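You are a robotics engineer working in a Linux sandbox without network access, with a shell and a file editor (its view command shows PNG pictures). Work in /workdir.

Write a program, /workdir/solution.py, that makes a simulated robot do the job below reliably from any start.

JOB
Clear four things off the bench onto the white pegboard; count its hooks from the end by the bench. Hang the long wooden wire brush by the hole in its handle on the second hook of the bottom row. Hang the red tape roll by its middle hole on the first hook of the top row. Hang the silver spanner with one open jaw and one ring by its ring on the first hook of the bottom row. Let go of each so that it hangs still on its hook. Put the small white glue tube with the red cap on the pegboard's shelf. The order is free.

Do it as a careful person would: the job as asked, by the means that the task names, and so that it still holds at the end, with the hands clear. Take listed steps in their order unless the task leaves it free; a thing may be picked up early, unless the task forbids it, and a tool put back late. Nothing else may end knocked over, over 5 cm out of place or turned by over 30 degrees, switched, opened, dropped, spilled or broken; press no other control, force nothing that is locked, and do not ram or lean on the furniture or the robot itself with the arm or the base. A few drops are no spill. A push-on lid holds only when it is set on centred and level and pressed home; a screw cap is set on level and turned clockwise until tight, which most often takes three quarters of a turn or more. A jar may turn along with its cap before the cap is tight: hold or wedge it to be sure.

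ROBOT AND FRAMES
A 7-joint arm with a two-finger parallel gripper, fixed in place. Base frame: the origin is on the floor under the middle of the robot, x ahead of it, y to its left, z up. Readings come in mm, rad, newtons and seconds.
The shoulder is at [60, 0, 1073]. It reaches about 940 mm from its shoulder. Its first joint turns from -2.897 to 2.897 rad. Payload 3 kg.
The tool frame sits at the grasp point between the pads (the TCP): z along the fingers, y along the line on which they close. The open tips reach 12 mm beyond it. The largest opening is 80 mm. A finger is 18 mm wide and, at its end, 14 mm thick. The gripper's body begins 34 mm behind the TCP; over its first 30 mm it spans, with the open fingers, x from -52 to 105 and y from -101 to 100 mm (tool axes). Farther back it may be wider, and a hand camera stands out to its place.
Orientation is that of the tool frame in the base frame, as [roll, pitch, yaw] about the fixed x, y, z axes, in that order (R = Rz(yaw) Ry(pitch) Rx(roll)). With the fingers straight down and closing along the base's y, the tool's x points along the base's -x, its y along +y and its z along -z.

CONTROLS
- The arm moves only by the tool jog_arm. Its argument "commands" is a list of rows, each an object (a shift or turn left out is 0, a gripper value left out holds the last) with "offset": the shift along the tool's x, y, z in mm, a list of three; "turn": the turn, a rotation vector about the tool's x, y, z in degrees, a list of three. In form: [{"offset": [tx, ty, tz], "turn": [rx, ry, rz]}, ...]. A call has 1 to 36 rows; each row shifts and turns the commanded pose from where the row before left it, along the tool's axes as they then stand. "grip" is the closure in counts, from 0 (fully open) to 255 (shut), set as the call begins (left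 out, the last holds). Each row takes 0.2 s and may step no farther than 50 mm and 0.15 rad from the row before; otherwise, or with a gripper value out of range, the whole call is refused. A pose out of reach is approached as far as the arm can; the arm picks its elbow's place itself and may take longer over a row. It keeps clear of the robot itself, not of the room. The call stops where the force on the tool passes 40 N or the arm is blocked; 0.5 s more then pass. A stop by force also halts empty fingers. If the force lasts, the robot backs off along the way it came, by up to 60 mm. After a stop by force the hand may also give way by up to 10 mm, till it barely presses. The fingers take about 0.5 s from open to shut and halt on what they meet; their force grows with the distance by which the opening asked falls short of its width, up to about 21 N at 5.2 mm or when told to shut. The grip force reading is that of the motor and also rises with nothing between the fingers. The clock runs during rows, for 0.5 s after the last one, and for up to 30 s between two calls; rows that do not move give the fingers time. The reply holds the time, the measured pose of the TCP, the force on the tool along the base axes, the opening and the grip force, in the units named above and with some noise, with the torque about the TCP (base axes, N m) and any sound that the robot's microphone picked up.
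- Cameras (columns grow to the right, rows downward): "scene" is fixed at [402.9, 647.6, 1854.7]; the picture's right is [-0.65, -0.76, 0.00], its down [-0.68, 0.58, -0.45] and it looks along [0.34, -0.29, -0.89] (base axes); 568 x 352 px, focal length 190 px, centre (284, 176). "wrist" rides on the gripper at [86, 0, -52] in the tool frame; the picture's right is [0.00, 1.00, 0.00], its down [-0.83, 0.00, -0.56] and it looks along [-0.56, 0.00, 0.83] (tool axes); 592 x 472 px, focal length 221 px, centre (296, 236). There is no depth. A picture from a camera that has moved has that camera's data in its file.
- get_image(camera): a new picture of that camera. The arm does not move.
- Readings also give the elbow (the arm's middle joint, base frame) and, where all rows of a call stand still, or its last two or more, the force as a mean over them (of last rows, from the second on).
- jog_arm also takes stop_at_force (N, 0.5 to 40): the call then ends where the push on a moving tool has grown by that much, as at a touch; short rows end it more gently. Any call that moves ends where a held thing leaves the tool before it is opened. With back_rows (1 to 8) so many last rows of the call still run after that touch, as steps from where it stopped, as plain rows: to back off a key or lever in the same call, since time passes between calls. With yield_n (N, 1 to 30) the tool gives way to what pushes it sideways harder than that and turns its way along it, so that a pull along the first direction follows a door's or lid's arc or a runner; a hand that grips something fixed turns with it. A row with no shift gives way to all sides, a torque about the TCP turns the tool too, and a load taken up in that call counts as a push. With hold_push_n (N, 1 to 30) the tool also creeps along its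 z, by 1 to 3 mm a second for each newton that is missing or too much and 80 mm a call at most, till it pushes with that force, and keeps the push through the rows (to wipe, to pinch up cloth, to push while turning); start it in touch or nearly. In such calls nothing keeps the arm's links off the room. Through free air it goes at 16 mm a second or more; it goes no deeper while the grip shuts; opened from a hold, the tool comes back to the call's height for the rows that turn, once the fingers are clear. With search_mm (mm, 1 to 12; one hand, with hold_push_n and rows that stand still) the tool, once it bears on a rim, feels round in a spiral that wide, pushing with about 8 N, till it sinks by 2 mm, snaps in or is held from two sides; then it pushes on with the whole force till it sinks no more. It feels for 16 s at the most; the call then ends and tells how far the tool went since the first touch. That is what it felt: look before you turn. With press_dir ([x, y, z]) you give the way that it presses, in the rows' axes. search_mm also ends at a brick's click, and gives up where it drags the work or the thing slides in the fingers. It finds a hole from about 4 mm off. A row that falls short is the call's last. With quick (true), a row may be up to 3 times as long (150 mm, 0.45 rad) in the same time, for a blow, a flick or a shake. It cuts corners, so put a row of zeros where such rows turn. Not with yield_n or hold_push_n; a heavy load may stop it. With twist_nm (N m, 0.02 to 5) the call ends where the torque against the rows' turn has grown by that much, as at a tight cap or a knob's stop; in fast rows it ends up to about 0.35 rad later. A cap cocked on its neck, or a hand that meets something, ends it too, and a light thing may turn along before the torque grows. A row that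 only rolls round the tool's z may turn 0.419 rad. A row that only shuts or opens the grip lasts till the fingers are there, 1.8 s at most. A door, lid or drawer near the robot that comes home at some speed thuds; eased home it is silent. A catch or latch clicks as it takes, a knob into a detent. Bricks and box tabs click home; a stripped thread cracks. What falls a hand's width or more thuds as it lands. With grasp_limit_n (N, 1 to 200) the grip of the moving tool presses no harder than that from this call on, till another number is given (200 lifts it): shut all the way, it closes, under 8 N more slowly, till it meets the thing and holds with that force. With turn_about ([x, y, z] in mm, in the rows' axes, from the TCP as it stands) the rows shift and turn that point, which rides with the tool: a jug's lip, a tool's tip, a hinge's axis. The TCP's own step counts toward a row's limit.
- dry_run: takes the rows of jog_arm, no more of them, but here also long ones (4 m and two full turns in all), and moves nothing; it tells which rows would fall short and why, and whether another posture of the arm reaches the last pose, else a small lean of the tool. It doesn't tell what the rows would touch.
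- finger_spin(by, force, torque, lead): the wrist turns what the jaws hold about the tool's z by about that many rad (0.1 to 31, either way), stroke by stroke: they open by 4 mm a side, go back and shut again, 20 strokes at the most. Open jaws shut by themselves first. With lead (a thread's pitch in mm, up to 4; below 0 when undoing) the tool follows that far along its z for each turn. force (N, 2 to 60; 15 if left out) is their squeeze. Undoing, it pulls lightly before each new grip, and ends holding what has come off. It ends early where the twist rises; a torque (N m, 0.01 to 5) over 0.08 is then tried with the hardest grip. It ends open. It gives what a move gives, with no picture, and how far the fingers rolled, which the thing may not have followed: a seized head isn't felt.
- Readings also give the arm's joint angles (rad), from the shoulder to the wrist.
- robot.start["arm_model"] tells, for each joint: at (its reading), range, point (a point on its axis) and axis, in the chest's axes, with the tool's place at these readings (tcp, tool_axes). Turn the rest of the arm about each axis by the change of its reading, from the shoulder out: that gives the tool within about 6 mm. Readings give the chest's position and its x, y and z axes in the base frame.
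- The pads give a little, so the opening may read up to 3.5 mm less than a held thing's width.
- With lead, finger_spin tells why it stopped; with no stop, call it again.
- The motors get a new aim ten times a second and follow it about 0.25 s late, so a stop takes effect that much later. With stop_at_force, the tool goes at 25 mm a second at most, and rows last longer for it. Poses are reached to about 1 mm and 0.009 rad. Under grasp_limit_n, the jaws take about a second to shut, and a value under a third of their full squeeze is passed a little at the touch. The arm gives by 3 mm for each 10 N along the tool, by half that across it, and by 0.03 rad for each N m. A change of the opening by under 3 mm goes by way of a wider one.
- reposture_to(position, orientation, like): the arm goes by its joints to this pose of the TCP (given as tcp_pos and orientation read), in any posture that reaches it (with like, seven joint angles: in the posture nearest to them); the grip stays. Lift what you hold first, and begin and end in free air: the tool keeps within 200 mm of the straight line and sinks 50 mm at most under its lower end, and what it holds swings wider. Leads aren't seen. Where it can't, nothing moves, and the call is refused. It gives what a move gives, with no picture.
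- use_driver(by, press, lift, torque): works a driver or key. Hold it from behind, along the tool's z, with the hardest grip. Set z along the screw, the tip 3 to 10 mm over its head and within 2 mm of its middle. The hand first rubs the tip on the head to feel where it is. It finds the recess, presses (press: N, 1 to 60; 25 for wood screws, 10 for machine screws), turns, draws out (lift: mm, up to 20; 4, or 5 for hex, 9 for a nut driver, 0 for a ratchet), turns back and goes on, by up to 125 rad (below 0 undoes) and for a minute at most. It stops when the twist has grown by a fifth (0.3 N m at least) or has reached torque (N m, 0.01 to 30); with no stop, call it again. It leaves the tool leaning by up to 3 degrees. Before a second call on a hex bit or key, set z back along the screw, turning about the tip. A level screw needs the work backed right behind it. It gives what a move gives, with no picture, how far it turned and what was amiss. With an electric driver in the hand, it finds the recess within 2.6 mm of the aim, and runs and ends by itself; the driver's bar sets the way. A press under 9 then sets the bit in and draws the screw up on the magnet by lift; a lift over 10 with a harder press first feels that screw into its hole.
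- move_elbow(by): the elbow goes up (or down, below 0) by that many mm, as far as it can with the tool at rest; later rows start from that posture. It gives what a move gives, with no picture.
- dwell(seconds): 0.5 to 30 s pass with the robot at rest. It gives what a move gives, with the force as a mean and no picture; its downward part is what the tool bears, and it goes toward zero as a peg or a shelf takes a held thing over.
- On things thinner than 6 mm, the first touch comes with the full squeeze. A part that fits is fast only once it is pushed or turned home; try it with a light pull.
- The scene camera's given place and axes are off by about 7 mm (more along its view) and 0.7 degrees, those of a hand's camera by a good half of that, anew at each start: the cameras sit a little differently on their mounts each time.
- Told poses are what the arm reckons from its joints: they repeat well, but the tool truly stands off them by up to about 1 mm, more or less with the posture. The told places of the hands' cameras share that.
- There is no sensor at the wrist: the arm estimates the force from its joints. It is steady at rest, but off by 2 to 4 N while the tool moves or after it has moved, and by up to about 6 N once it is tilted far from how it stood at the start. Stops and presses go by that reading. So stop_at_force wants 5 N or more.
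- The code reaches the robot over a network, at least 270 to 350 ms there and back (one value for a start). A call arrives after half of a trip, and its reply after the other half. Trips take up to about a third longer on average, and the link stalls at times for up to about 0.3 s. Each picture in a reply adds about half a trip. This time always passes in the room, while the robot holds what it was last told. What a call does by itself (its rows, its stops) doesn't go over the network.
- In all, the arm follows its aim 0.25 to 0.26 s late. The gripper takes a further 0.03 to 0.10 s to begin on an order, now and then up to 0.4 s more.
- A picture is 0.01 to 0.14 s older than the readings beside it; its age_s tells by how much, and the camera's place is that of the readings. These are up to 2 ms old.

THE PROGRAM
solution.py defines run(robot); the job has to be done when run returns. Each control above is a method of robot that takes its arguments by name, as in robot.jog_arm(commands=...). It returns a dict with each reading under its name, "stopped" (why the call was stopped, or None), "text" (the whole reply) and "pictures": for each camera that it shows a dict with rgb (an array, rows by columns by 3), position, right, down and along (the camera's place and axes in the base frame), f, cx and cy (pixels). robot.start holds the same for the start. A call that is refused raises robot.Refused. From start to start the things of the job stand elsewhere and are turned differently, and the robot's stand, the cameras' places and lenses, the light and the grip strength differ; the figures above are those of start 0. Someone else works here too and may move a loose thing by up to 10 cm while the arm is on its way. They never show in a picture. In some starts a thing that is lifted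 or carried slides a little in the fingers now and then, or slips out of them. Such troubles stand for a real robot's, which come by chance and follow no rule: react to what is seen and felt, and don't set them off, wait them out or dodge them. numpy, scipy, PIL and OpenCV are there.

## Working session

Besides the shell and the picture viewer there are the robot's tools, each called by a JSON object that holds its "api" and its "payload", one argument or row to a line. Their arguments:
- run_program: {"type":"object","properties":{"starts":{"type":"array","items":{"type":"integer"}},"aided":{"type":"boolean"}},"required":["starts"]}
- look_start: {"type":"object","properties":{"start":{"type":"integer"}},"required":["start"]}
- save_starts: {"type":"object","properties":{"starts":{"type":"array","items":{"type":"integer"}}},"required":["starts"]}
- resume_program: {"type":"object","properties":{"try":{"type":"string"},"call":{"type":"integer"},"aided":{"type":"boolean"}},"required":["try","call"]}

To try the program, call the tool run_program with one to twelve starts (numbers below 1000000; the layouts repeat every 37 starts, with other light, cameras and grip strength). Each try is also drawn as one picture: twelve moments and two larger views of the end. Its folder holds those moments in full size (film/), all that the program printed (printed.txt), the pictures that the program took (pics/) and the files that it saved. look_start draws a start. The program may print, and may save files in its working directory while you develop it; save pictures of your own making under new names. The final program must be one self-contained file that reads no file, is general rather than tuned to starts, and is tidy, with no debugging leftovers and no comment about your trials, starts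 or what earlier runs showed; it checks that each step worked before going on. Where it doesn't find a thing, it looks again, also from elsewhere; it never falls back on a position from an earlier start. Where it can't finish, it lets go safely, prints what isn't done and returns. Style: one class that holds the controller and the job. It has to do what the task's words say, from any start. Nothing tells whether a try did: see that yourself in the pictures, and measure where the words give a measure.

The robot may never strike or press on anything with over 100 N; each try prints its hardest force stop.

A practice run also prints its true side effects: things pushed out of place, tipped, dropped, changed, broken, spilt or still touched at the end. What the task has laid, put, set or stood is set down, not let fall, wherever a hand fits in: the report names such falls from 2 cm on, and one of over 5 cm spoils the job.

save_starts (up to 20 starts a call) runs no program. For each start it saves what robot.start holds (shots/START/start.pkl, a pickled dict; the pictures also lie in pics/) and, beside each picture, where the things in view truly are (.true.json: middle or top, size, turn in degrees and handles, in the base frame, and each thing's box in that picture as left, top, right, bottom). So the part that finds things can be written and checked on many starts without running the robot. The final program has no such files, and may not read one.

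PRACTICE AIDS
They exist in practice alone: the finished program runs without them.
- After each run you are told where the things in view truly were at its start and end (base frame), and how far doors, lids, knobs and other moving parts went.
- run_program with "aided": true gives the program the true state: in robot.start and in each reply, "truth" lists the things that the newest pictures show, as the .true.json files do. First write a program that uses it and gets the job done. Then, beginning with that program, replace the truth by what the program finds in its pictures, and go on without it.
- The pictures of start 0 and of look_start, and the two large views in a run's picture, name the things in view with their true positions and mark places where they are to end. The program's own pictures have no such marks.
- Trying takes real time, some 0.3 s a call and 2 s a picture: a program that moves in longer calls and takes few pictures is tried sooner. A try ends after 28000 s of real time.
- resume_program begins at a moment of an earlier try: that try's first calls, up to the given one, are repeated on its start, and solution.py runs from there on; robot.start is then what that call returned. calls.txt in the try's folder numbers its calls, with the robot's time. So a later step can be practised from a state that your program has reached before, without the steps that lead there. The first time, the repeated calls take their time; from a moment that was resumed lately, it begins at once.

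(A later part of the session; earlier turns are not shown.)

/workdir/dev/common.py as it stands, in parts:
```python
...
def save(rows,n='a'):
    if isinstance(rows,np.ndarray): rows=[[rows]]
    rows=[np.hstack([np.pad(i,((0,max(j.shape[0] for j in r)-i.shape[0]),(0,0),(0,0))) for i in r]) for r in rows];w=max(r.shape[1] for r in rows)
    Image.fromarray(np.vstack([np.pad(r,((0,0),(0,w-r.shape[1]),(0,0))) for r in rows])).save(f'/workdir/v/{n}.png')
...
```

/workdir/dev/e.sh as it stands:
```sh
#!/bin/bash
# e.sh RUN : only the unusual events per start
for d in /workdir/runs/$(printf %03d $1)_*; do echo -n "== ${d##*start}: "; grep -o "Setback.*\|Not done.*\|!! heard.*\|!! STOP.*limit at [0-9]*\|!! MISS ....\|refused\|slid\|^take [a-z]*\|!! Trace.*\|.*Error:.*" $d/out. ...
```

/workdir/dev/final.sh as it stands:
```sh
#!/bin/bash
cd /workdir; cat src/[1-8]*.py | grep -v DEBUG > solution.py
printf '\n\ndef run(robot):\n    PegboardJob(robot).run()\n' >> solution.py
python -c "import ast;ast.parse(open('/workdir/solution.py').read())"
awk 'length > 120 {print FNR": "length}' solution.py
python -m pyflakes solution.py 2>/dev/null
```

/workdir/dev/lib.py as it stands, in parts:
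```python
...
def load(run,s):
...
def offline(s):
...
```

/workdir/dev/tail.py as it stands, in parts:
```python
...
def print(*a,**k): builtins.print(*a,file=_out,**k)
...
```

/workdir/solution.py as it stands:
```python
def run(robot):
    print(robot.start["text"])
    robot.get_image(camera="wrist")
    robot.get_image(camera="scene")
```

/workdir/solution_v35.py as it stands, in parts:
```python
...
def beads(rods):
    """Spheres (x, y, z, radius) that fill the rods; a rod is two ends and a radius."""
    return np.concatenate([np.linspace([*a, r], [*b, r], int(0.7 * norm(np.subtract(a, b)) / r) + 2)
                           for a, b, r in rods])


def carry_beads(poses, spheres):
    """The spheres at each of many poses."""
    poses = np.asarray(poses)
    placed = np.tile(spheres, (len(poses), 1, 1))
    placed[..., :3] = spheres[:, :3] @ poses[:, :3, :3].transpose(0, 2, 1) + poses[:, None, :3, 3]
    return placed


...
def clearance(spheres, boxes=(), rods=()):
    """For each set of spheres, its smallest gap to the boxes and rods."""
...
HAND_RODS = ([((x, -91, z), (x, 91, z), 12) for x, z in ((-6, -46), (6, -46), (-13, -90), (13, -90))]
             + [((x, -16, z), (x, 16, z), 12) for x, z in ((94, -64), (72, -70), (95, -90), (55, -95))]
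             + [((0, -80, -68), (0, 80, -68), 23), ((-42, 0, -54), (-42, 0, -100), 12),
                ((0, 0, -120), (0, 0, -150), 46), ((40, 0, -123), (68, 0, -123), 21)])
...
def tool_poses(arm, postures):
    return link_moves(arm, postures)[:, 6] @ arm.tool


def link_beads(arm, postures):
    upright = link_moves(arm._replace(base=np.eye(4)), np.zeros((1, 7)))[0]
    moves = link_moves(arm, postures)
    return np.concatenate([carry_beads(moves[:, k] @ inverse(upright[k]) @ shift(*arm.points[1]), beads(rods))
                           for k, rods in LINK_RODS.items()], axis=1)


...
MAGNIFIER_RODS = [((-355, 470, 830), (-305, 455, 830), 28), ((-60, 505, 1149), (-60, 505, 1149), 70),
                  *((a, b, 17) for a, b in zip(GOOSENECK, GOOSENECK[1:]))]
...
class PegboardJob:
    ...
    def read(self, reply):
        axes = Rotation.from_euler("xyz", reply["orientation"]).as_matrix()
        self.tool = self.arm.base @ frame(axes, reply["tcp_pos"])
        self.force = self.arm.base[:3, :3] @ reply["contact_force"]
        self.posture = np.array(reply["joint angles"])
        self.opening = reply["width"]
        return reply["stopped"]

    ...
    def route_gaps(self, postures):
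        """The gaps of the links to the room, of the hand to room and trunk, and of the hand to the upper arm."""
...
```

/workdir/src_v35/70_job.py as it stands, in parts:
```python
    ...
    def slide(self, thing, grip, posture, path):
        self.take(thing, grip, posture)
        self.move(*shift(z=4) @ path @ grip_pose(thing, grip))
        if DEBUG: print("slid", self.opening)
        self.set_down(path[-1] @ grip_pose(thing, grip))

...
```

```bash
cd /workdir && cp solution_v35.py solution.py && cat dev/lib.py | head -60 && python - <<'E'
exec(open('/workdir/dev/lib.py').read())
L=pickle.load(open('/workdir/runs/036_start148/log.pkl','rb'));j=offline(148%37);j.lying={}
q=np.array([1.04, 1.028, -0.562, 1.216, 0.559, 1.042, 1.232])
j.opening=10
T=tool_poses(j.arm,q[None]);print(T[0].round(2))
print(j.route_gaps(q[None]).ravel())
for nm,sp in (('hand',carry_beads(T,beads(HAND_RODS))),('links',link_beads(j.arm,q[None]))):
    for b in j.boxes: print(nm,b,clearance(sp,[b]).round())
    for r in MAGNIFIER_RODS: print(nm,r,clearance(sp,rods=[r]).round())
E
cat runs/036_start148/out.txt | tail -22 | cut -c1-250
```

```text
import os;os.environ['OMP_NUM_THREADS']=os.environ['OPENBLAS_NUM_THREADS']='1'
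import sys,glob;sys.path.insert(0,'/workdir/dev')
from common import *
_src=''.join(open(f).read() for f in sorted(glob.glob('/workdir/src/[1-8]*.py')));open('/workdir/v/all.py','w').write(_src);exec(compile(_src,'/workdir/v/all.py','exec'))
np.set_printoptions(suppress=True,precision=2,linewidth=190)
def true_base(s):
    R,t=room(s);return shift(-759.6,-194.2,0)@inverse(frame(R,t))
def load(run,s):
    d=f'/workdir/runs/{run:03d}_start{s}';L=pickle.load(open(d+'/log.pkl','rb'))
    fs=sorted(glob.glob(d+'/pics/*wrist.png'),key=lambda f:int(f.split('/')[-1].split('_')[0]));fs=fs[len(fs)-len(L['log']):]
    class R: pass
    def pic(k):
        j=PegboardJob.__new__(PegboardJob);j.robot=R();o=L['log'][k];j.mount=L['mount'];j.mount_error=np.eye(4);j.arm=Arm(L['base'],0,0,0,0,0);C=o['tool']@L['mount'];j.opening=o['opening'];j.tool=L['base']@o['tool']
        m=dict(f=L.get('f',221),cx=296,cy=236,right=C[:3,0],down=C[:3,1],along=C[:3,2],position=C[:3,3])
        j.robot.get_image=lambda camera:dict(pictures=dict(wrist=dict(rgb=np.array(Image.open(fs[k]).convert('RGB')),**m)))
        return j.look()
    L['pic']=pic;L['n']=len(fs);L['fs']=fs;return L
NAMES=dict(brush=('wire brush',20),spanner=('spanner',4),tape=('insulating tape roll',9),tube=('glue tube',6))
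def true_pose(s,n):
    t=truth(s%37)[NAMES[n][0]];return true_base(s)@shift(*t['centre'][:2],820)@turn(Z,t['yaw']+180*(n!='tube'))
def u8(p): return np.clip(p.rgb*(.6+.4*p.free[...,None]),0,255).astype('u1')
TH=dict(brush=BRUSH,spanner=SPANNER,tape=TAPE,tube=TUBE);DEBUG=0
def draw(p,th,pose,sc=3,pad=15):
    px=project(p,carry(pose,th.outlines[0](carry(inverse(pose),p.pose[:3,3]))[0]));k=(px>0).all(1)&(px<(592,472)).all(1)
    if not k.any(): return np.zeros((9,9,3),'u1')
    px=px[k];lo=np.maximum(px.min(0)-pad,0).astype(int);hi=(px.max(0)+pad).astype(int)
    im=cv2.resize(u8(p)[lo[1]:hi[1],lo[0]:hi[0]],None,fx=sc,fy=sc,interpolation=cv2.INTER_CUBIC)
    for q in px: cv2.circle(im,tuple(((q-lo+.5)*sc).astype(int)),0 if sc<3 else 1,(0,255,0),-1)
    return im
def offline(s):
    class R: pass
    r=R();r.start=start(s);j=PegboardJob(r);B=true_base(s);j.enter_room([B[0,3],B[1,3],heading(B[:3,0])]);j.boxes=FIXED_BOXES
    P=[Prong(-65.1,1297,50.3),Prong(-87.3,1297,50.3),Prong(-330.2,1297,75.6),Prong(-76.2,1500.2,85.5),Prong(-254,1500.2,85.5)]
    j.prongs={SPANNER.name:P[0],BRUSH.name:P[2],TAPE.name:P[3]}
    for p in P:
        a,b,c=on_prongs(p,[0,TIP_LENGTH,TIP_LENGTH+p.length]);j.rods+=[(a,b,2.2),(b,c,2.2)]
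    j.lying={TH[n].name:true_pose(s,n) for n in TH}
    return j
[[  -0.69    0.72    0.   -108.63]
 [   0.72    0.69    0.01  276.51]
 [   0.      0.01   -1.    838.7 ]
 [   0.      0.      0.      1.  ]]
[ 79.14   5.63 468.92]
hand ((20, -2000, 0), (200, 2000, 2500)) [42.]
hand ((0, -730, 1000), (20, 13, 1612)) [239.]
hand ((-135, -730, 1490), (0, -430, 1560)) [820.]
hand ((-135, -730, 1285), (0, -570, 1350)) [841.]
hand ((-101, -712, 1090), (-96, -178, 1122)) [408.]
hand ((-2000, 500, 0), (20, 1000, 870)) [136.]
hand ((-2000, 600, 0), (20, 1000, 2500)) [232.]
hand ((-355, 470, 830), (-305, 455, 830), 28) [146.]
hand ((-60, 505, 1149), (-60, 505, 1149), 70) [168.]
hand ((-307, 459, 830), (-298, 456, 884), 17) [139.]
hand ((-298, 456, 884), (-278, 453, 905), 17) [122.]
hand ((-278, 453, 905), (-187, 436, 965), 17) [62.]
hand ((-187, 436, 965), (-95, 445, 1018), 17) [62.]
hand ((-95, 445, 1018), (-60, 467, 1094), 17) [108.]
links ((20, -2000, 0), (200, 2000, 2500)) [79.]
links ((0, -730, 1000), (20, 13, 1612)) [234.]
links ((-135, -730, 1490), (0, -430, 1560)) [567.]
links ((-135, -730, 1285), (0, -570, 1350)) [619.]
links ((-101, -712, 1090), (-96, -178, 1122)) [367.]
links ((-2000, 500, 0), (20, 1000, 870)) [204.]
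links ((-2000, 600, 0), (20, 1000, 2500)) [234.]
links ((-355, 470, 830), (-305, 455, 830), 28) [190.]
links ((-60, 505, 1149), (-60, 505, 1149), 70) [119.]
links ((-307, 459, 830), (-298, 456, 884), 17) [159.]
links ((-298, 456, 884), (-278, 453, 905), 17) [136.]
links ((-278, 453, 905), (-187, 436, 965), 17) [82.]
links ((-187, 436, 965), (-95, 445, 1018), 17) [82.]
links ((-95, 445, 1018), (-60, 467, 1094), 17) [103.]
slid 13.3
<73@336> <74@340> <75@343> spanner 0.57/0.91 0.48/0.61 
take spanner [-200.32  142.49] [32.  0. -2.  0.  0.  0.] <76@348> still span 0.76 [ 0.66  0.21 -0.11] <77@350> still span 0.71 [-0.13  0.51 -0.37] 
down [-0.36  0.18 -0.2 ] [-0.99 -2.4  -0.2 ] shut 12.6 [-1.19 -3.1   0.4 ]
<78@360> hold [-1.35  0.2  -3.65 -0.   -0.02 -0.  ] 0.75 [ 0.71 -3.5  -1.8 ] [0.86] <79@362> hold [-0.08  0.05  0.18 -0.    0.   -0.  ] 0.78 [-0.1 -1.4 -1.8] [0.96] lag [-0.48  0.11 -0.12]
<80@364> hold [-0.    0.02  0.    0.    0.   -0.  ] 0.78 [ 0.4 -0.9 -0.3] [0.96] lag [-0.49  0.12  0.38]
<81@366> hold [ 0.03  0.01  0.04 -0.    0.   -0.  ] 0.77 [-0.5 -2.3  1.4] [0.97] lag [-0.31  0.41 -0.06]
<82@368> hold [-0.12  0.01  0.08  0.    0.    0.  ] 0.73 [ 1.31 -3.1  -0.5 ] [0.97] lag [ 0.39 -0.53 -0.13]
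<83@370> hold [ 0.13  0.01 -0.34 -0.   -0.01 -0.  ] 0.73 [ 0.61 -3.1  -1.2 ] [0.98] lag [-0.27  0.03 -0.  ]
<84@372> hold [-0.05  0.03  0.06  0.    0.    0.  ] 0.76 [-2.09 -3.1   0.1 ] [0.97] lag [-0.04  0.47 -0.1 ]
<85@374> hold [ 0.05 -0.02 -0.08  0.   -0.    0.  ] 0.73 [-0.49 -2.8  -0.7 ] [0.97] lag [0.24 0.27 0.34]
<86@376> hold [-0.05  0.04 -0.04  0.    0.   -0.  ] 0.75 [-1.09 -4.    0.4 ] [0.97] lag [0.07 0.58 0.08]
<87@378> hold [ 0.04 -0.11 -0.13 -0.   -0.    0.  ] 0.78 [-2.  -2.3  1.3] [0.93] lag [ 0.36 -0.18  0.22]
<88@380> hold [ 0.   -0.23  0.13  0.    0.    0.  ] 0.69 [-0.59 -2.5  -1.4 ] [0.73] lag [ 0.88  0.52 -0.22]
<89@382> hold [-0.12  0.29  0.93 -0.    0.01 -0.  ] 0.68 [ 0.1 -1.9 -1.9] [0.67] lag [ 0.44  0.   -0.42]
<90@384> hold [ 0.07 -0.18 -0.44 -0.   -0.01  0.  ] 0.72 [-0.7 -2.2 -3.3] [0.34] lag [-0.27  0.52 -0.02]
<91@386> hold [-0.02 -0.03  0.07 -0.    0.   -0.  ] 0.69 [ 0.51 -4.5   1.1 ] [0.32] sunk spanner -0.5740791998690984
<92@389> shows spanner 0.61 [ 0.54 -0.41 -0.84  0.06 -0.01  0.  ]
<93@400> cap 476
<94@401> shows tape roll 0.83 [ 1.9   3.92 -3.27 -0.    0.04  0.01]
<95@402> shows wire brush 0.9 [ 0.54  1.58 -4.01  0.08  0.01 -0.01]
<96@403> shows spanner 0.72 [-3.52  2.7  -5.46 -0.18  0.09  0.07]
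```

View /workdir/runs/037_start148/film.png

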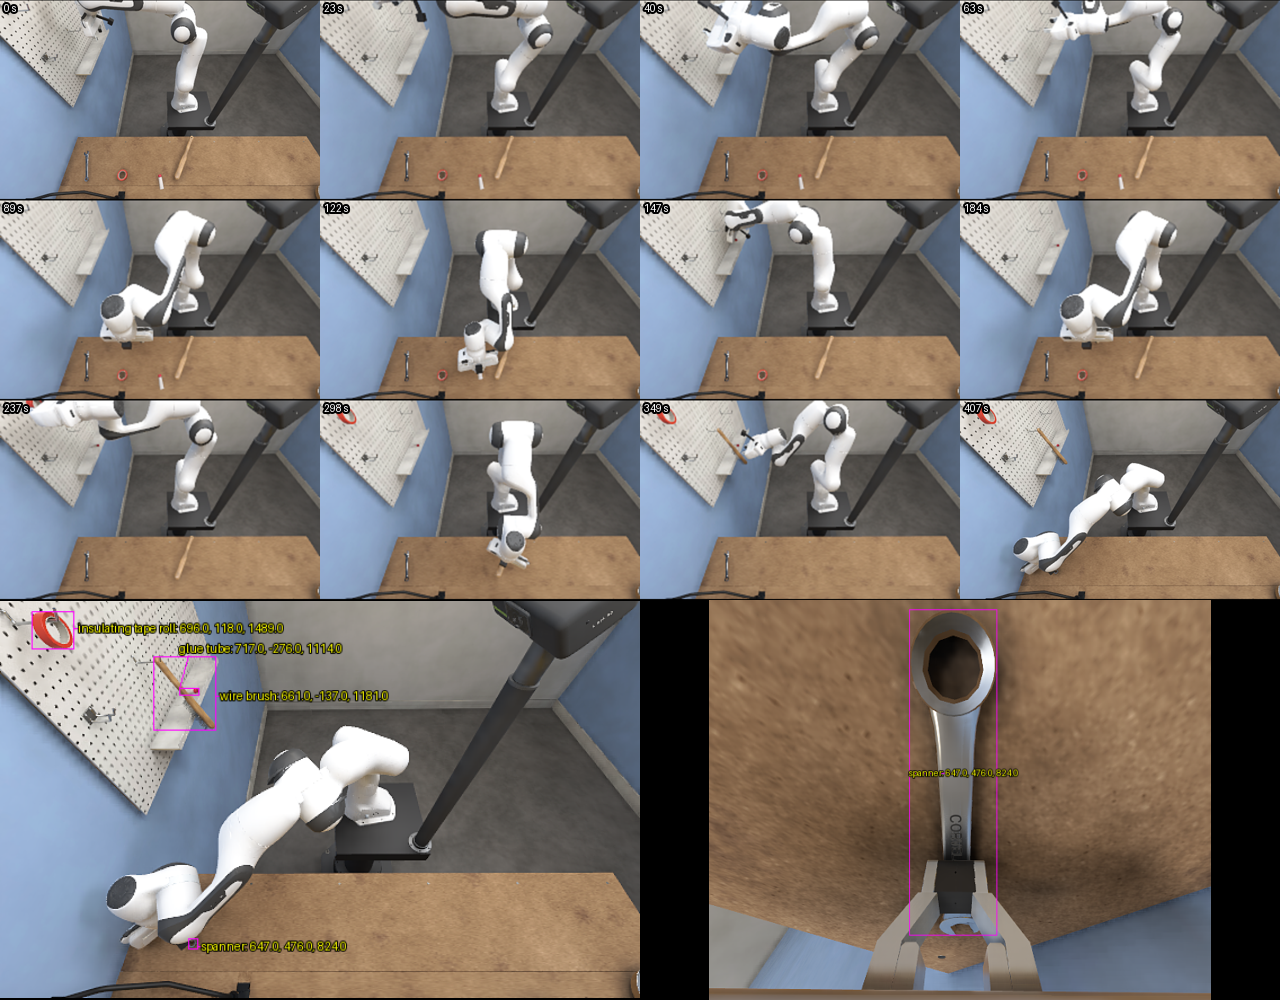

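```bash
cd /workdir && grep -n -A3 "take spanner" runs/036_start148/out.txt | cut -c1-260; for r in 28 29 30 31 32 33 34; do echo RUN $r; dev/e.sh $r 2>/dev/null; done | cut -c1-200
```

```text
40:take spanner [-99.34 297.  ] [ -8.    0.  -13.1   0.    0.    0. ] <56@256> still span 0.69 [ 2.92 -1.64  0.01] <57@258> still span 0.62 [ 0.05  0.16 -0.03] 
41-down [-0.61  0.18 -0.9 ] [ 0.5 -2.3 -0.1] shut 13.3 [ 0.91 -3.    0.1 ]
42-[261] !! STOP jog_arm stopped in row 33: the held thing left the tool; the commanded pose is now the measured one
43-Setback: stopped in row 33: the held thing left the tool; the commanded pose is now the measured one
--
45:take spanner [-169.64  220.94] [ -8.    0.  -13.1   0.    0.    0. ] <61@278> still span 0.71 [-0.18 -0.09  0.08] <62@280> still span 0.61 [0.47 0.15 0.22] 
46-down [0.27 0.37 0.2 ] [-0.5 -2.1 -0.2] shut 13.3 [-1.1 -1.   0.5]
47-[283] !! STOP jog_arm stopped in row 19: the held thing left the tool; the commanded pose is now the measured one
48-Setback: stopped in row 19: the held thing left the tool; the commanded pose is now the measured one
--
50:take spanner [-199.94  190.35] [ -8.    0.  -13.1   0.    0.    0. ] <66@300> still span 0.73 [-0.04  0.64  0.  ] <67@302> still span 0.64 [-0.09  0.21 -0.06] 
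51-down [0.07 0.71 0.2 ] [ 0.8 -1.7  1.1] shut 13.3 [ 0.41 -3.    1.2 ]
52-slid 0.0
53-[306] !! STOP jog_arm stopped in row 1: the held thing left the tool; the commanded pose is now the measured one
--
55:take spanner [-201.38  151.8 ] [ -8.    0.  -13.1   0.    0.    0. ] <71@324> still span 0.76 [-0.3   0.26  0.01] <72@326> still span 0.63 [-0.12  0.44 -0.21] 
56-down [-0.19 -0.14  0.  ] [-0.6 -1.3 -0.2] shut 13.3 [-1.3 -1.8  0.9]
57-slid 13.3
58-<73@336> <74@340> <75@343> spanner 0.57/0.91 0.48/0.61 
59:take spanner [-200.32  142.49] [32.  0. -2.  0.  0.  0.] <76@348> still span 0.76 [ 0.66  0.21 -0.11] <77@350> still span 0.71 [-0.13  0.51 -0.37] 
60-down [-0.36  0.18 -0.2 ] [-0.99 -2.4  -0.2 ] shut 12.6 [-1.19 -3.1   0.4 ]
61-<78@360> hold [-1.35  0.2  -3.65 -0.   -0.02 -0.  ] 0.75 [ 0.71 -3.5  -1.8 ] [0.86] <79@362> hold [-0.08  0.05  0.18 -0.    0.   -0.  ] 0.78 [-0.1 -1.4 -1.8] [0.96] lag [-0.48  0.11 -0.12]
62-<80@364> hold [-0.    0.02  0.    0.    0.   -0.  ] 0.78 [ 0.4 -0.9 -0.3] [0.96] lag [-0.49  0.12  0.38]
RUN 28
== 20: wi|thud|ta|thud|wi|thud|Not done: the glue tube is not on the pegboard.|Not done: the tape roll is not on the pegboard.|Not done: the wire brush is not on the pegboard.|Not done: the spanner is
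== 21: !! MISS 0.97|wi|thud|ta|thud|wi|thud|Not done: the glue tube is not on the pegboard.|Not done: the tape roll is not on the pegboard.|Not done: the wire brush is not on the pegboard.|Not done: t
== 29: wi|thud|ta|thud|wi|thud|Not done: the glue tube is not on the pegboard.|Not done: the tape roll is not on the pegboard.|Not done: the wire brush is not on the pegboard.|Not done: the spanner is
== 31: wi|!! MISS 0.46|thud|ta|thud|wi|thud|ta|Not done: the glue tube is not on the pegboard.|Not done: the tape roll is not on the pegboard.|Not done: the wire brush is not on the pegboard.|Not done
== 33: wi|ta|thud, thud|wi|thud|ta|Not done: the glue tube is not on the pegboard.|Not done: the tape roll is not on the pegboard.|Not done: the wire brush is not on the pegboard.|Not done: the spanne
== 35: wi|thud|ta|thud|wi|ta|thud, thud, thud|thud|Not done: the glue tube is not on the pegboard.|Not done: the tape roll is not on the pegboard.|Not done: the wire brush is not on the pegboard.|Not 
== 36: refused|wi|ta|thud|wi|thud|ta|thud|Not done: the glue tube is not on the pegboard.|Not done: the tape roll is not on the pegboard.|Not done: the wire brush is not on the pegboard.|Not done: the
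== 5: wi|thud|ta|ta|Not done: the glue tube is not on the pegboard.|Not done: the tape roll is not on the pegboard.|Not done: the wire brush is not on the pegboard.|Not done: the spanner is not on the
RUN 29
== 20: gl|thud|ta|thud|wi|gl|wi|SLIP|wi|sp|thud|slid|thud|sp|SLIP|sp|slid|sp|Not done: the tape roll is not on the pegboard.|
== 21: !! MISS 0.97|gl|ta|wi|thud|gl|ta|wi|SLIP|wi|sp|slid|sp|
== 29: !! MISS 5.98|gl|thud|ta|thud|wi|thud|ta|wi|SLIP|wi|SLIP|wi|gl|thud, thud, thud, thud|LEFT|sp|sp|slid|sp|Not done: the glue tube is not on the pegboard.|
== 31: gl|thud|ta|thud|wi|thud|gl|ta|wi|sp|slid|sp|
== 33: gl|thud|ta|wi|thud|gl|wi|Setback: the fingers missed the wire brush|wi|ta|SLIP|ta|sp|LEFT|sp|slid|sp|
== 35: gl|thud|ta|thud|wi|gl|ta|wi|sp|slid|sp|
== 36: refused|gl|thud|ta|wi|thud|gl|MOVED|gl|MOVED|ta|SLIP|ta|wi|gl|sp|slid|sp|
== 5: gl|ta|wi|thud|gl|wi|Setback: the fingers missed the wire brush|wi|Setback: the fingers missed the wire brush|wi|Setback: the fingers missed the wire brush|wi|Setback: the fingers missed the wire
RUN 30
== 21: Not done: the glue tube is not on the pegboard.|Not done: the tape roll is not on the pegboard.|Not done: the wire brush is not on the pegboard.|Not done: the spanner is not on the pegboard.|
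== 24: !! STOP jog_arm F 40|Not done: the glue tube is not on the pegboard.|Not done: the tape roll is not on the pegboard.|Not done: the wire brush is not on the pegboard.|Not done: the spanner is no
== 5: !! MISS 0.43|Not done: the glue tube is not on the pegboard.|Not done: the tape roll is not on the pegboard.|Not done: the wire brush is not on the pegboard.|Not done: the spanner is not on the 
== 9: Not done: the glue tube is not on the pegboard.|Not done: the tape roll is not on the pegboard.|Not done: the wire brush is not on the pegboard.|Not done: the spanner is not on the pegboard.|
RUN 31
== 100: gl|refused|wi|ta|slid|ta|sp|MOVED|sp|slid|sp|
== 101: gl|ta|wi|sp|slid|sp|
== 102: Not done: the glue tube is not on the pegboard.|Not done: the tape roll is not on the pegboard.|Not done: the wire brush is not on the pegboard.|Not done: the spanner is not on the pegboard.|
== 103: gl|thud|LEFT|gl|ta|MOVED|ta|wi|sp|sp|slid|sp|
== 104: gl|ta|wi|sp|slid|sp|
== 105: gl|ta|wi|sp|slid|sp|
== 106: gl|ta|MOVED|ta|wi|sp|slid|sp|
== 107: gl|ta|wi|sp|slid|sp|
== 108: gl|ta|wi|sp|slid|sp|
== 109: gl|ta|wi|sp|slid|sp|
== 110: gl|ta|wi|sp|slid|sp|
== 111: gl|ta|wi|sp|slid|sp|
RUN 32
== 102: gl|ta|wi|MOVED|wi|thud|LEFT|wi|sp|slid|sp|SLIP|sp|SLIP|sp|slid|sp|
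== 112: gl|ta|wi|sp|slid|sp|
== 113: ta|wi|gl|slid|gl|sp|slid|sp|
== 114: gl|thud|LEFT|ta|SLIP|ta|wi|gl|Setback: there is no room to reach the glue tube|gl|MOVED|sp|LEFT|sp|slid|sp|gl|Setback: the glue tube lies otherwise than it did|gl|Setback: the glue tube lies o
== 115: gl|ta|wi|sp|slid|sp|
== 116: gl|!! STOP reposture_to F 40|ta|wi|sp|sp|slid|sp|
== 117: gl|thud, thud|LEFT|gl|ta|wi|sp|slid|sp|
== 118: gl|ta|wi|sp|slid|sp|
== 119: gl|ta|wi|MOVED|wi|sp|slid|sp|
== 120: gl|ta|wi|MOVED|wi|sp|slid|sp|
== 121: gl|ta|wi|sp|slid|sp|
== 122: gl|ta|wi|sp|slid|sp|
RUN 33
== 114: gl|ta|wi|MOVED|wi|thud|LEFT|wi|sp|slid|sp|SLIP|sp|
== 116: gl|ta|wi|sp|sp|slid|sp|
== 123: gl|ta|MOVED|ta|wi|sp|slid|sp|
== 124: gl|ta|wi|SLIP|wi|sp|slid|sp|
== 125: ta|wi|SLIP|wi|thud|LEFT|wi|gl|slid|gl|SLIP|gl|sp|slid|sp|
== 126: gl|ta|MOVED|ta|wi|sp|LEFT|sp|slid|sp|
== 127: gl|ta|wi|MOVED|wi|sp|slid|sp|
== 128: gl|ta|wi|sp|slid|sp|
== 129: gl|ta|MOVED|ta|wi|SLIP|wi|SLIP|wi|sp|LEFT|sp|slid|sp|
== 130: gl|ta|wi|!! MISS 0.43|!! MISS 0.52|sp|slid|sp|SLIP|sp|slid|sp|
== 131: gl|ta|MOVED|ta|wi|sp|slid|sp|
== 132: gl|thud|LEFT|gl|thud|LEFT|ta|MOVED|ta|SLIP|ta|wi|slid|gl|wi|SLIP|wi|sp|slid|sp|
RUN 34
== 133: 
== 134: 
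== 135: 
== 136: 
== 137: 
== 138: 
== 139: 
== 140: 
== 141: 
== 142: 
== 143: 
== 144: 
```

```bash
cd /workdir; for d in runs/035_*; do echo "== $d"; cut -c1-110 $d/printed.txt; done
```

```text
== runs/035_start145
Setback: the tape roll slipped out of the fingers
Setback: the spanner is not where it was
== runs/035_start146
Setback: the glue tube slipped out of the fingers
Setback: the held thing left the tool; the commanded pose is now the measured one
Setback: the held thing left the tool; the commanded pose is now the measured one
Setback: stopped in row 15: the held thing left the tool; the commanded pose is now the measured one
== runs/035_start147
Setback: the held thing left the tool; the commanded pose is now the measured one
Setback: the tape roll slipped out of the fingers
Setback: the held thing left the tool; the commanded pose is now the measured one
== runs/035_start148
Setback: stopped in row 10: the force on the tool passed its limit at 40 N (the readings are from after the st
== runs/035_start149
== runs/035_start150
Setback: the tape roll is not where it was
== runs/035_start151
Setback: the tape roll is not where it was
== runs/035_start152
== runs/035_start153
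Setback: the wire brush is not where it was
== runs/035_start154
Setback: the held thing left the tool; the commanded pose is now the measured one
Setback: stopped in row 23: the held thing left the tool; the commanded pose is now the measured one
== runs/035_start155
== runs/035_start174
Setback: the held thing left the tool; the commanded pose is now the measured one
```

```bash
cd /workdir && grep -n "shift(z=4) @ path" src/*.py && sed -i 's/self.move(\*shift(z=4) @ path @ grip_pose(thing, grip))/self.move(*shift(z=8) @ path @ grip_pose(thing, grip))/' src/70_job.py && dev/mk.sh dev/tail.py; grep -n -B3 -A4 "shift(z=8) @ path" solution.py
```

```text
src/70_job.py:166:        self.move(*shift(z=4) @ path @ grip_pose(thing, grip))
1201-
1202-    def slide(self, thing, grip, posture, path):
1203-        self.take(thing, grip, posture)
1204:        self.move(*shift(z=8) @ path @ grip_pose(thing, grip))
1205-        if DEBUG: print("slid", self.opening)
1206-        self.set_down(path[-1] @ grip_pose(thing, grip))
1207-
1208-    def drag(self, thing, tool, opening, posture, pull):
```

{"api": "run_program", "payload": {
  "starts": [148,156,157,158,159,160,161,162,163,164,165,166]
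}}

```text
start 148: the program ran to its end; ended at 564 s after 333 calls; force stops 0; side effects: none; picture: runs/038_start148/film.png
truly, at the start (base frame, mm): wire brush middle [77.0, 452.0, 840.0], turned 63.0 degrees; bottom second pegboard hook top [709.0, -136.0, 1303.0], turned -90.0 degrees; insulating tape roll middle [438.0, 548.0, 829.0], turned -101.0 degrees; top left pegboard hook top [703.0, 118.0, 1507.0], turned -90.0 degrees; spanner middle [662.0, 496.0, 824.0], turned -72.0 degrees; bottom left pegboard hook top [726.0, 118.0, 1302.0], turned -90.0 degrees; glue tube middle [220.0, 580.0, 826.0], turned -80.0 degrees; pegboard shelf top [710.0, -250.0, 1108.0], turned -90.0 degrees
truly, at the end (base frame, mm): wire brush middle [661.0, -138.0, 1181.0], turned -178.0 degrees; bottom second pegboard hook top [709.0, -136.0, 1303.0], turned -90.0 degrees; insulating tape roll middle [695.0, 118.0, 1489.0], turned 4.0 degrees; top left pegboard hook top [703.0, 118.0, 1507.0], turned -90.0 degrees; spanner middle [724.0, 129.0, 1220.0], turned -170.0 degrees; bottom left pegboard hook top [726.0, 118.0, 1302.0], turned -90.0 degrees; glue tube middle [709.0, -276.0, 1114.0], turned -180.0 degrees; pegboard shelf top [710.0, -250.0, 1108.0], turned -90.0 degrees

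start 156: the program ran to its end; ended at 537 s after 326 calls; force stops 0; side effects: none; picture: runs/038_start156/film.png
truly, at the start (base frame, mm): wire brush middle [34.0, 648.0, 840.0], turned -65.0 degrees; bottom second pegboard hook top [559.0, 64.0, 1303.0], turned -90.0 degrees; insulating tape roll middle [361.0, 637.0, 829.0], turned 168.0 degrees; top left pegboard hook top [553.0, 318.0, 1507.0], turned -90.0 degrees; spanner middle [507.0, 596.0, 824.0], turned 58.0 degrees; bottom left pegboard hook top [576.0, 318.0, 1302.0], turned -90.0 degrees; glue tube middle [222.0, 695.0, 826.0], turned -161.0 degrees; pegboard shelf top [560.0, -50.0, 1108.0], turned -90.0 degrees
truly, at the end (base frame, mm): wire brush middle [511.0, 71.0, 1181.0], turned 171.0 degrees; bottom second pegboard hook top [559.0, 64.0, 1303.0], turned -90.0 degrees; insulating tape roll middle [546.0, 318.0, 1488.0], turned 95.0 degrees; top left pegboard hook top [553.0, 318.0, 1507.0], turned -90.0 degrees; spanner middle [572.0, 329.0, 1220.0], turned -166.0 degrees; bottom left pegboard hook top [576.0, 318.0, 1302.0], turned -90.0 degrees; glue tube middle [559.0, -75.0, 1114.0], turned -180.0 degrees; pegboard shelf top [560.0, -50.0, 1108.0], turned -90.0 degrees

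start 157: the program ran to its end; ended at 514 s after 309 calls; force stops 0; side effects: none; picture: runs/038_start157/film.png
truly, at the start (base frame, mm): wire brush middle [220.0, 450.0, 840.0], turned 0.0 degrees; bottom second pegboard hook top [659.0, -86.0, 1303.0], turned -90.0 degrees; insulating tape roll middle [455.0, 541.0, 829.0], turned 87.0 degrees; top left pegboard hook top [653.0, 168.0, 1507.0], turned -90.0 degrees; spanner middle [632.0, 600.0, 824.0], turned 19.0 degrees; bottom left pegboard hook top [676.0, 168.0, 1302.0], turned -90.0 degrees; glue tube middle [195.0, 534.0, 826.0], turned 70.0 degrees; pegboard shelf top [660.0, -200.0, 1108.0], turned -90.0 degrees
truly, at the end (base frame, mm): wire brush middle [611.0, -84.0, 1181.0], turned 177.0 degrees; bottom second pegboard hook top [659.0, -86.0, 1303.0], turned -90.0 degrees; insulating tape roll middle [647.0, 168.0, 1489.0], turned 89.0 degrees; top left pegboard hook top [653.0, 168.0, 1507.0], turned -90.0 degrees; spanner middle [671.0, 178.0, 1220.0], turned -164.0 degrees; bottom left pegboard hook top [676.0, 168.0, 1302.0], turned -90.0 degrees; glue tube middle [659.0, -226.0, 1114.0], turned -180.0 degrees; pegboard shelf top [660.0, -200.0, 1108.0], turned -90.0 degrees

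start 158: the program ran to its end; ended at 500 s after 304 calls; force stops 0; side effects: none; picture: runs/038_start158/film.png
truly, at the start (base frame, mm): wire brush middle [363.0, 415.0, 840.0], turned 35.0 degrees; bottom second pegboard hook top [370.0, -421.0, 1303.0], turned -135.0 degrees; insulating tape roll middle [750.0, 180.0, 829.0], turned -141.0 degrees; top left pegboard hook top [545.0, -236.0, 1507.0], turned -135.0 degrees; spanner middle [646.0, 115.0, 824.0], turned -9.0 degrees; bottom left pegboard hook top [562.0, -253.0, 1302.0], turned -135.0 degrees; glue tube middle [477.0, 188.0, 826.0], turned -179.0 degrees; pegboard shelf top [290.0, -502.0, 1108.0], turned -135.0 degrees
truly, at the end (base frame, mm): wire brush middle [334.0, -389.0, 1181.0], turned 140.0 degrees; bottom second pegboard hook top [370.0, -421.0, 1303.0], turned -135.0 degrees; insulating tape roll middle [540.0, -231.0, 1489.0], turned 35.0 degrees; top left pegboard hook top [545.0, -236.0, 1507.0], turned -135.0 degrees; spanner middle [565.0, -242.0, 1220.0], turned 150.0 degrees; bottom left pegboard hook top [562.0, -253.0, 1302.0], turned -135.0 degrees; glue tube middle [273.0, -521.0, 1114.0], turned 135.0 degrees; pegboard shelf top [290.0, -502.0, 1108.0], turned -135.0 degrees

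start 159: the program ran to its end; ended at 533 s after 312 calls; force stops 0; side effects: none; picture: runs/038_start159/film.png
truly, at the start (base frame, mm): wire brush middle [198.0, 558.0, 840.0], turned -50.0 degrees; bottom second pegboard hook top [709.0, -136.0, 1303.0], turned -90.0 degrees; insulating tape roll middle [487.0, 464.0, 829.0], turned -121.0 degrees; top left pegboard hook top [703.0, 118.0, 1507.0], turned -90.0 degrees; spanner middle [710.0, 409.0, 824.0], turned -38.0 degrees; bottom left pegboard hook top [726.0, 118.0, 1302.0], turned -90.0 degrees; glue tube middle [412.0, 589.0, 826.0], turned -145.0 degrees; pegboard shelf top [710.0, -250.0, 1108.0], turned -90.0 degrees
truly, at the end (base frame, mm): wire brush middle [661.0, -136.0, 1181.0], turned 180.0 degrees; bottom second pegboard hook top [709.0, -136.0, 1303.0], turned -90.0 degrees; insulating tape roll middle [694.0, 118.0, 1489.0], turned -92.0 degrees; top left pegboard hook top [703.0, 118.0, 1507.0], turned -90.0 degrees; spanner middle [720.0, 128.0, 1220.0], turned -163.0 degrees; bottom left pegboard hook top [726.0, 118.0, 1302.0], turned -90.0 degrees; glue tube middle [712.0, -276.0, 1114.0], turned -180.0 degrees; pegboard shelf top [710.0, -250.0, 1108.0], turned -90.0 degrees
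truly, parts that move: magnifier lens turns from 0 (shut) to 55 (open) degrees: 0 at the start, 0 to 0 on the way, 0 at the end

start 160: the program ran to its end; ended at 532 s after 316 calls; force stops 0; side effects: none; picture: runs/038_start160/film.png
truly, at the start (base frame, mm): wire brush middle [246.0, 485.0, 840.0], turned -122.0 degrees; bottom second pegboard hook top [709.0, -86.0, 1303.0], turned -90.0 degrees; insulating tape roll middle [510.0, 556.0, 829.0], turned -179.0 degrees; top left pegboard hook top [703.0, 168.0, 1507.0], turned -90.0 degrees; spanner middle [616.0, 618.0, 824.0], turned -60.0 degrees; bottom left pegboard hook top [726.0, 168.0, 1302.0], turned -90.0 degrees; glue tube middle [394.0, 570.0, 826.0], turned 132.0 degrees; pegboard shelf top [710.0, -200.0, 1108.0], turned -90.0 degrees
truly, at the end (base frame, mm): wire brush middle [661.0, -86.0, 1181.0], turned 180.0 degrees; bottom second pegboard hook top [709.0, -86.0, 1303.0], turned -90.0 degrees; insulating tape roll middle [695.0, 169.0, 1489.0], turned -85.0 degrees; top left pegboard hook top [703.0, 168.0, 1507.0], turned -90.0 degrees; spanner middle [722.0, 178.0, 1220.0], turned -160.0 degrees; bottom left pegboard hook top [726.0, 168.0, 1302.0], turned -90.0 degrees; glue tube middle [708.0, -225.0, 1114.0], turned -180.0 degrees; pegboard shelf top [710.0, -200.0, 1108.0], turned -90.0 degrees
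truly, parts that move: magnifier lens turns from 0 (shut) to 55 (open) degrees: 0 at the start, 0 to 0 on the way, 0 at the end

start 161: the program ran to its end; ended at 515 s after 321 calls; force stops 0; side effects: none; picture: runs/038_start161/film.png
truly, at the start (base frame, mm): wire brush middle [123.0, 398.0, 840.0], turned 151.0 degrees; bottom second pegboard hook top [709.0, -136.0, 1303.0], turned -90.0 degrees; insulating tape roll middle [604.0, 489.0, 829.0], turned 26.0 degrees; top left pegboard hook top [703.0, 118.0, 1507.0], turned -90.0 degrees; spanner middle [459.0, 589.0, 824.0], turned -174.0 degrees; bottom left pegboard hook top [726.0, 118.0, 1302.0], turned -90.0 degrees; glue tube middle [112.0, 575.0, 826.0], turned 151.0 degrees; pegboard shelf top [710.0, -250.0, 1108.0], turned -90.0 degrees
truly, at the end (base frame, mm): wire brush middle [661.0, -136.0, 1181.0], turned -179.0 degrees; bottom second pegboard hook top [709.0, -136.0, 1303.0], turned -90.0 degrees; insulating tape roll middle [695.0, 118.0, 1489.0], turned 68.0 degrees; top left pegboard hook top [703.0, 118.0, 1507.0], turned -90.0 degrees; spanner middle [722.0, 129.0, 1220.0], turned -169.0 degrees; bottom left pegboard hook top [726.0, 118.0, 1302.0], turned -90.0 degrees; glue tube middle [708.0, -276.0, 1114.0], turned -180.0 degrees; pegboard shelf top [710.0, -250.0, 1108.0], turned -90.0 degrees

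start 162: the program ran to its end; ended at 742 s after 436 calls; force stops 0; side effects: none; picture: runs/038_start162/film.png
truly, at the start (base frame, mm): wire brush middle [99.0, 634.0, 840.0], turned 138.0 degrees; bottom second pegboard hook top [659.0, -36.0, 1303.0], turned -90.0 degrees; insulating tape roll middle [436.0, 574.0, 829.0], turned -64.0 degrees; top left pegboard hook top [653.0, 218.0, 1507.0], turned -90.0 degrees; spanner middle [498.0, 468.0, 824.0], turned -16.0 degrees; bottom left pegboard hook top [676.0, 218.0, 1302.0], turned -90.0 degrees; glue tube middle [391.0, 668.0, 826.0], turned 171.0 degrees; pegboard shelf top [660.0, -150.0, 1108.0], turned -90.0 degrees
truly, at the end (base frame, mm): wire brush middle [611.0, -37.0, 1181.0], turned -180.0 degrees; bottom second pegboard hook top [659.0, -36.0, 1303.0], turned -90.0 degrees; insulating tape roll middle [646.0, 218.0, 1489.0], turned -93.0 degrees; top left pegboard hook top [653.0, 218.0, 1507.0], turned -90.0 degrees; spanner middle [672.0, 229.0, 1220.0], turned -165.0 degrees; bottom left pegboard hook top [676.0, 218.0, 1302.0], turned -90.0 degrees; glue tube middle [654.0, -175.0, 1117.0], turned -180.0 degrees; pegboard shelf top [660.0, -150.0, 1108.0], turned -90.0 degrees
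truly, parts that move: magnifier lens turns from 0 (shut) to 55 (open) degrees: 0 at the start, 0 to 0 on the way, 0 at the end

start 163: the program ran to its end; ended at 700 s after 392 calls; force stops 0; side effects: none; picture: runs/038_start163/film.png
truly, at the start (base frame, mm): wire brush middle [329.0, 467.0, 840.0], turned -56.0 degrees; bottom second pegboard hook top [709.0, -136.0, 1303.0], turned -90.0 degrees; insulating tape roll middle [521.0, 558.0, 829.0], turned -2.0 degrees; top left pegboard hook top [703.0, 118.0, 1507.0], turned -90.0 degrees; spanner middle [696.0, 387.0, 824.0], turned -168.0 degrees; bottom left pegboard hook top [726.0, 118.0, 1302.0], turned -90.0 degrees; glue tube middle [196.0, 524.0, 826.0], turned 115.0 degrees; pegboard shelf top [710.0, -250.0, 1108.0], turned -90.0 degrees
truly, at the end (base frame, mm): wire brush middle [661.0, -138.0, 1181.0], turned -177.0 degrees; bottom second pegboard hook top [709.0, -136.0, 1303.0], turned -90.0 degrees; insulating tape roll middle [696.0, 118.0, 1489.0], turned 100.0 degrees; top left pegboard hook top [703.0, 118.0, 1507.0], turned -90.0 degrees; spanner middle [723.0, 129.0, 1220.0], turned -162.0 degrees; bottom left pegboard hook top [726.0, 118.0, 1302.0], turned -90.0 degrees; glue tube middle [716.0, -276.0, 1114.0], turned -180.0 degrees; pegboard shelf top [710.0, -250.0, 1108.0], turned -90.0 degrees
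truly, parts that move: magnifier lens turns from 0 (shut) to 55 (open) degrees: 0 at the start, 0 to 0 on the way, 0 at the end

start 164: the program ran to its end; ended at 578 s after 349 calls; force stops 0; side effects: none; picture: runs/038_start164/film.png
truly, at the start (base frame, mm): wire brush middle [187.0, 546.0, 840.0], turned 92.0 degrees; bottom second pegboard hook top [659.0, -86.0, 1303.0], turned -90.0 degrees; insulating tape roll middle [400.0, 527.0, 829.0], turned 150.0 degrees; top left pegboard hook top [653.0, 168.0, 1507.0], turned -90.0 degrees; spanner middle [504.0, 491.0, 824.0], turned 101.0 degrees; bottom left pegboard hook top [676.0, 168.0, 1302.0], turned -90.0 degrees; glue tube middle [84.0, 603.0, 826.0], turned -155.0 degrees; pegboard shelf top [660.0, -200.0, 1108.0], turned -90.0 degrees
truly, at the end (base frame, mm): wire brush middle [611.0, -84.0, 1181.0], turned 178.0 degrees; bottom second pegboard hook top [659.0, -86.0, 1303.0], turned -90.0 degrees; insulating tape roll middle [645.0, 168.0, 1489.0], turned 98.0 degrees; top left pegboard hook top [653.0, 168.0, 1507.0], turned -90.0 degrees; spanner middle [673.0, 179.0, 1220.0], turned -162.0 degrees; bottom left pegboard hook top [676.0, 168.0, 1302.0], turned -90.0 degrees; glue tube middle [660.0, -226.0, 1114.0], turned -180.0 degrees; pegboard shelf top [660.0, -200.0, 1108.0], turned -90.0 degrees
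truly, parts that move: magnifier lens turns from 0 (shut) to 55 (open) degrees: 0 at the start, 0 to 0 on the way, 0 at the end

start 165: the program ran to its end; ended at 515 s after 306 calls; force stops 0; side effects: none; picture: runs/038_start165/film.png
truly, at the start (base frame, mm): wire brush middle [137.0, 419.0, 840.0], turned 24.0 degrees; bottom second pegboard hook top [709.0, -86.0, 1303.0], turned -90.0 degrees; insulating tape roll middle [603.0, 612.0, 829.0], turned 0.0 degrees; top left pegboard hook top [703.0, 168.0, 1507.0], turned -90.0 degrees; spanner middle [588.0, 416.0, 824.0], turned 150.0 degrees; bottom left pegboard hook top [726.0, 168.0, 1302.0], turned -90.0 degrees; glue tube middle [327.0, 502.0, 826.0], turned 170.0 degrees; pegboard shelf top [710.0, -200.0, 1108.0], turned -90.0 degrees
truly, at the end (base frame, mm): wire brush middle [661.0, -87.0, 1181.0], turned -180.0 degrees; bottom second pegboard hook top [709.0, -86.0, 1303.0], turned -90.0 degrees; insulating tape roll middle [695.0, 168.0, 1489.0], turned 92.0 degrees; top left pegboard hook top [703.0, 168.0, 1507.0], turned -90.0 degrees; spanner middle [721.0, 178.0, 1220.0], turned -163.0 degrees; bottom left pegboard hook top [726.0, 168.0, 1302.0], turned -90.0 degrees; glue tube middle [708.0, -226.0, 1114.0], turned -180.0 degrees; pegboard shelf top [710.0, -200.0, 1108.0], turned -90.0 degrees
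truly, parts that move: magnifier lens turns from 0 (shut) to 55 (open) degrees: 0 at the start, 0 to 0 on the way, 0 at the end

start 166: the program ran to its end; ended at 532 s after 328 calls; force stops 0; side effects: none; picture: runs/038_start166/film.png
truly, at the start (base frame, mm): wire brush middle [219.0, 474.0, 840.0], turned 121.0 degrees; bottom second pegboard hook top [709.0, -86.0, 1303.0], turned -90.0 degrees; insulating tape roll middle [547.0, 523.0, 829.0], turned -99.0 degrees; top left pegboard hook top [703.0, 168.0, 1507.0], turned -90.0 degrees; spanner middle [674.0, 460.0, 824.0], turned 100.0 degrees; bottom left pegboard hook top [726.0, 168.0, 1302.0], turned -90.0 degrees; glue tube middle [405.0, 403.0, 826.0], turned -114.0 degrees; pegboard shelf top [710.0, -200.0, 1108.0], turned -90.0 degrees
truly, at the end (base frame, mm): wire brush middle [661.0, -87.0, 1181.0], turned -179.0 degrees; bottom second pegboard hook top [709.0, -86.0, 1303.0], turned -90.0 degrees; insulating tape roll middle [694.0, 168.0, 1489.0], turned -170.0 degrees; top left pegboard hook top [703.0, 168.0, 1507.0], turned -90.0 degrees; spanner middle [721.0, 179.0, 1220.0], turned -169.0 degrees; bottom left pegboard hook top [726.0, 168.0, 1302.0], turned -90.0 degrees; glue tube middle [710.0, -225.0, 1114.0], turned -180.0 degrees; pegboard shelf top [710.0, -200.0, 1108.0], turned -90.0 degrees
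truly, parts that move: magnifier lens turns from 0 (shut) to 55 (open) degrees: 0 at the start, 0 to 0 on the way, 0 at the end
```

```bash
cd /workdir && dev/final.sh; md5sum solution.py; diff solution.py solution_v35.py; dev/e.sh 38; grep "shows wire" runs/038_start156/out.txt; grep -h "^slid" runs/038_*/out.txt | tr '\n' ' '; python - <<'E'
import glob,numpy as np
from PIL import Image
fs=sorted(glob.glob('/workdir/runs/038_start156/pics/*wrist.png'))[-4:]
ims=[np.array(Image.open(f).convert('RGB')).astype(int) for f in fs]
W=np.hstack([ims[0],np.clip(128+3*(ims[1]-ims[0]),0,255),np.clip(128+3*(ims[3]-ims[0]),0,255)]).astype('u1')
Image.fromarray(W).save('/workdir/v/s156_still.png');print(fs)
E
```

```text
0fabf86fd6210ba9854fa9b9314db0e0  solution.py
1196c1196
<         self.move(*shift(z=8) @ path @ grip_pose(thing, grip))
---
>         self.move(*shift(z=4) @ path @ grip_pose(thing, grip))
== 148: gl|ta|thud|LEFT|ta|wi|sp|slid|sp|
== 156: gl|ta|wi|MOVED|wi|sp|slid|sp|
== 157: gl|ta|wi|sp|slid|sp|
== 158: gl|ta|wi|sp|slid|sp|
== 159: gl|ta|wi|sp|slid|sp|
== 160: gl|ta|wi|sp|slid|sp|
== 161: gl|ta|wi|sp|slid|sp|
== 162: ta|wi|SLIP|wi|SLIP|wi|gl|slid|gl|SLIP|gl|SLIP|gl|sp|slid|sp|
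== 163: gl|SLIP|ta|thud|LEFT|ta|wi|gl|sp|LEFT|sp|slid|sp|
== 164: gl|ta|wi|thud|LEFT|wi|slid|wi|sp|slid|sp|
== 165: gl|ta|wi|sp|slid|sp|
== 166: gl|ta|MOVED|ta|wi|sp|slid|sp|
<52@228> shows wire brush 0.97 [ 0.95  4.79 -5.21 -0.06 -0.03 -0.06]
<80@324> shows wire brush 0.9 [ 0.05  7.28 -3.85  0.02  0.02 -0.07]
slid 13.3 slid 13.3 slid 11.9 slid 13.3 slid 12.2 slid 12.9 slid 15.7 slid 17.0 slid 13.1 slid 12.5 slid 29.5 slid 13.0 slid 13.2 slid 13.7 ['/workdir/runs/038_start156/pics/367_wrist.png', '/workdir/runs/038_start156/pics/368_wrist.png', '/workdir/runs/038_start156/pics/369_wrist.png', '/workdir/runs/038_start156/pics/370_wrist.png']
```

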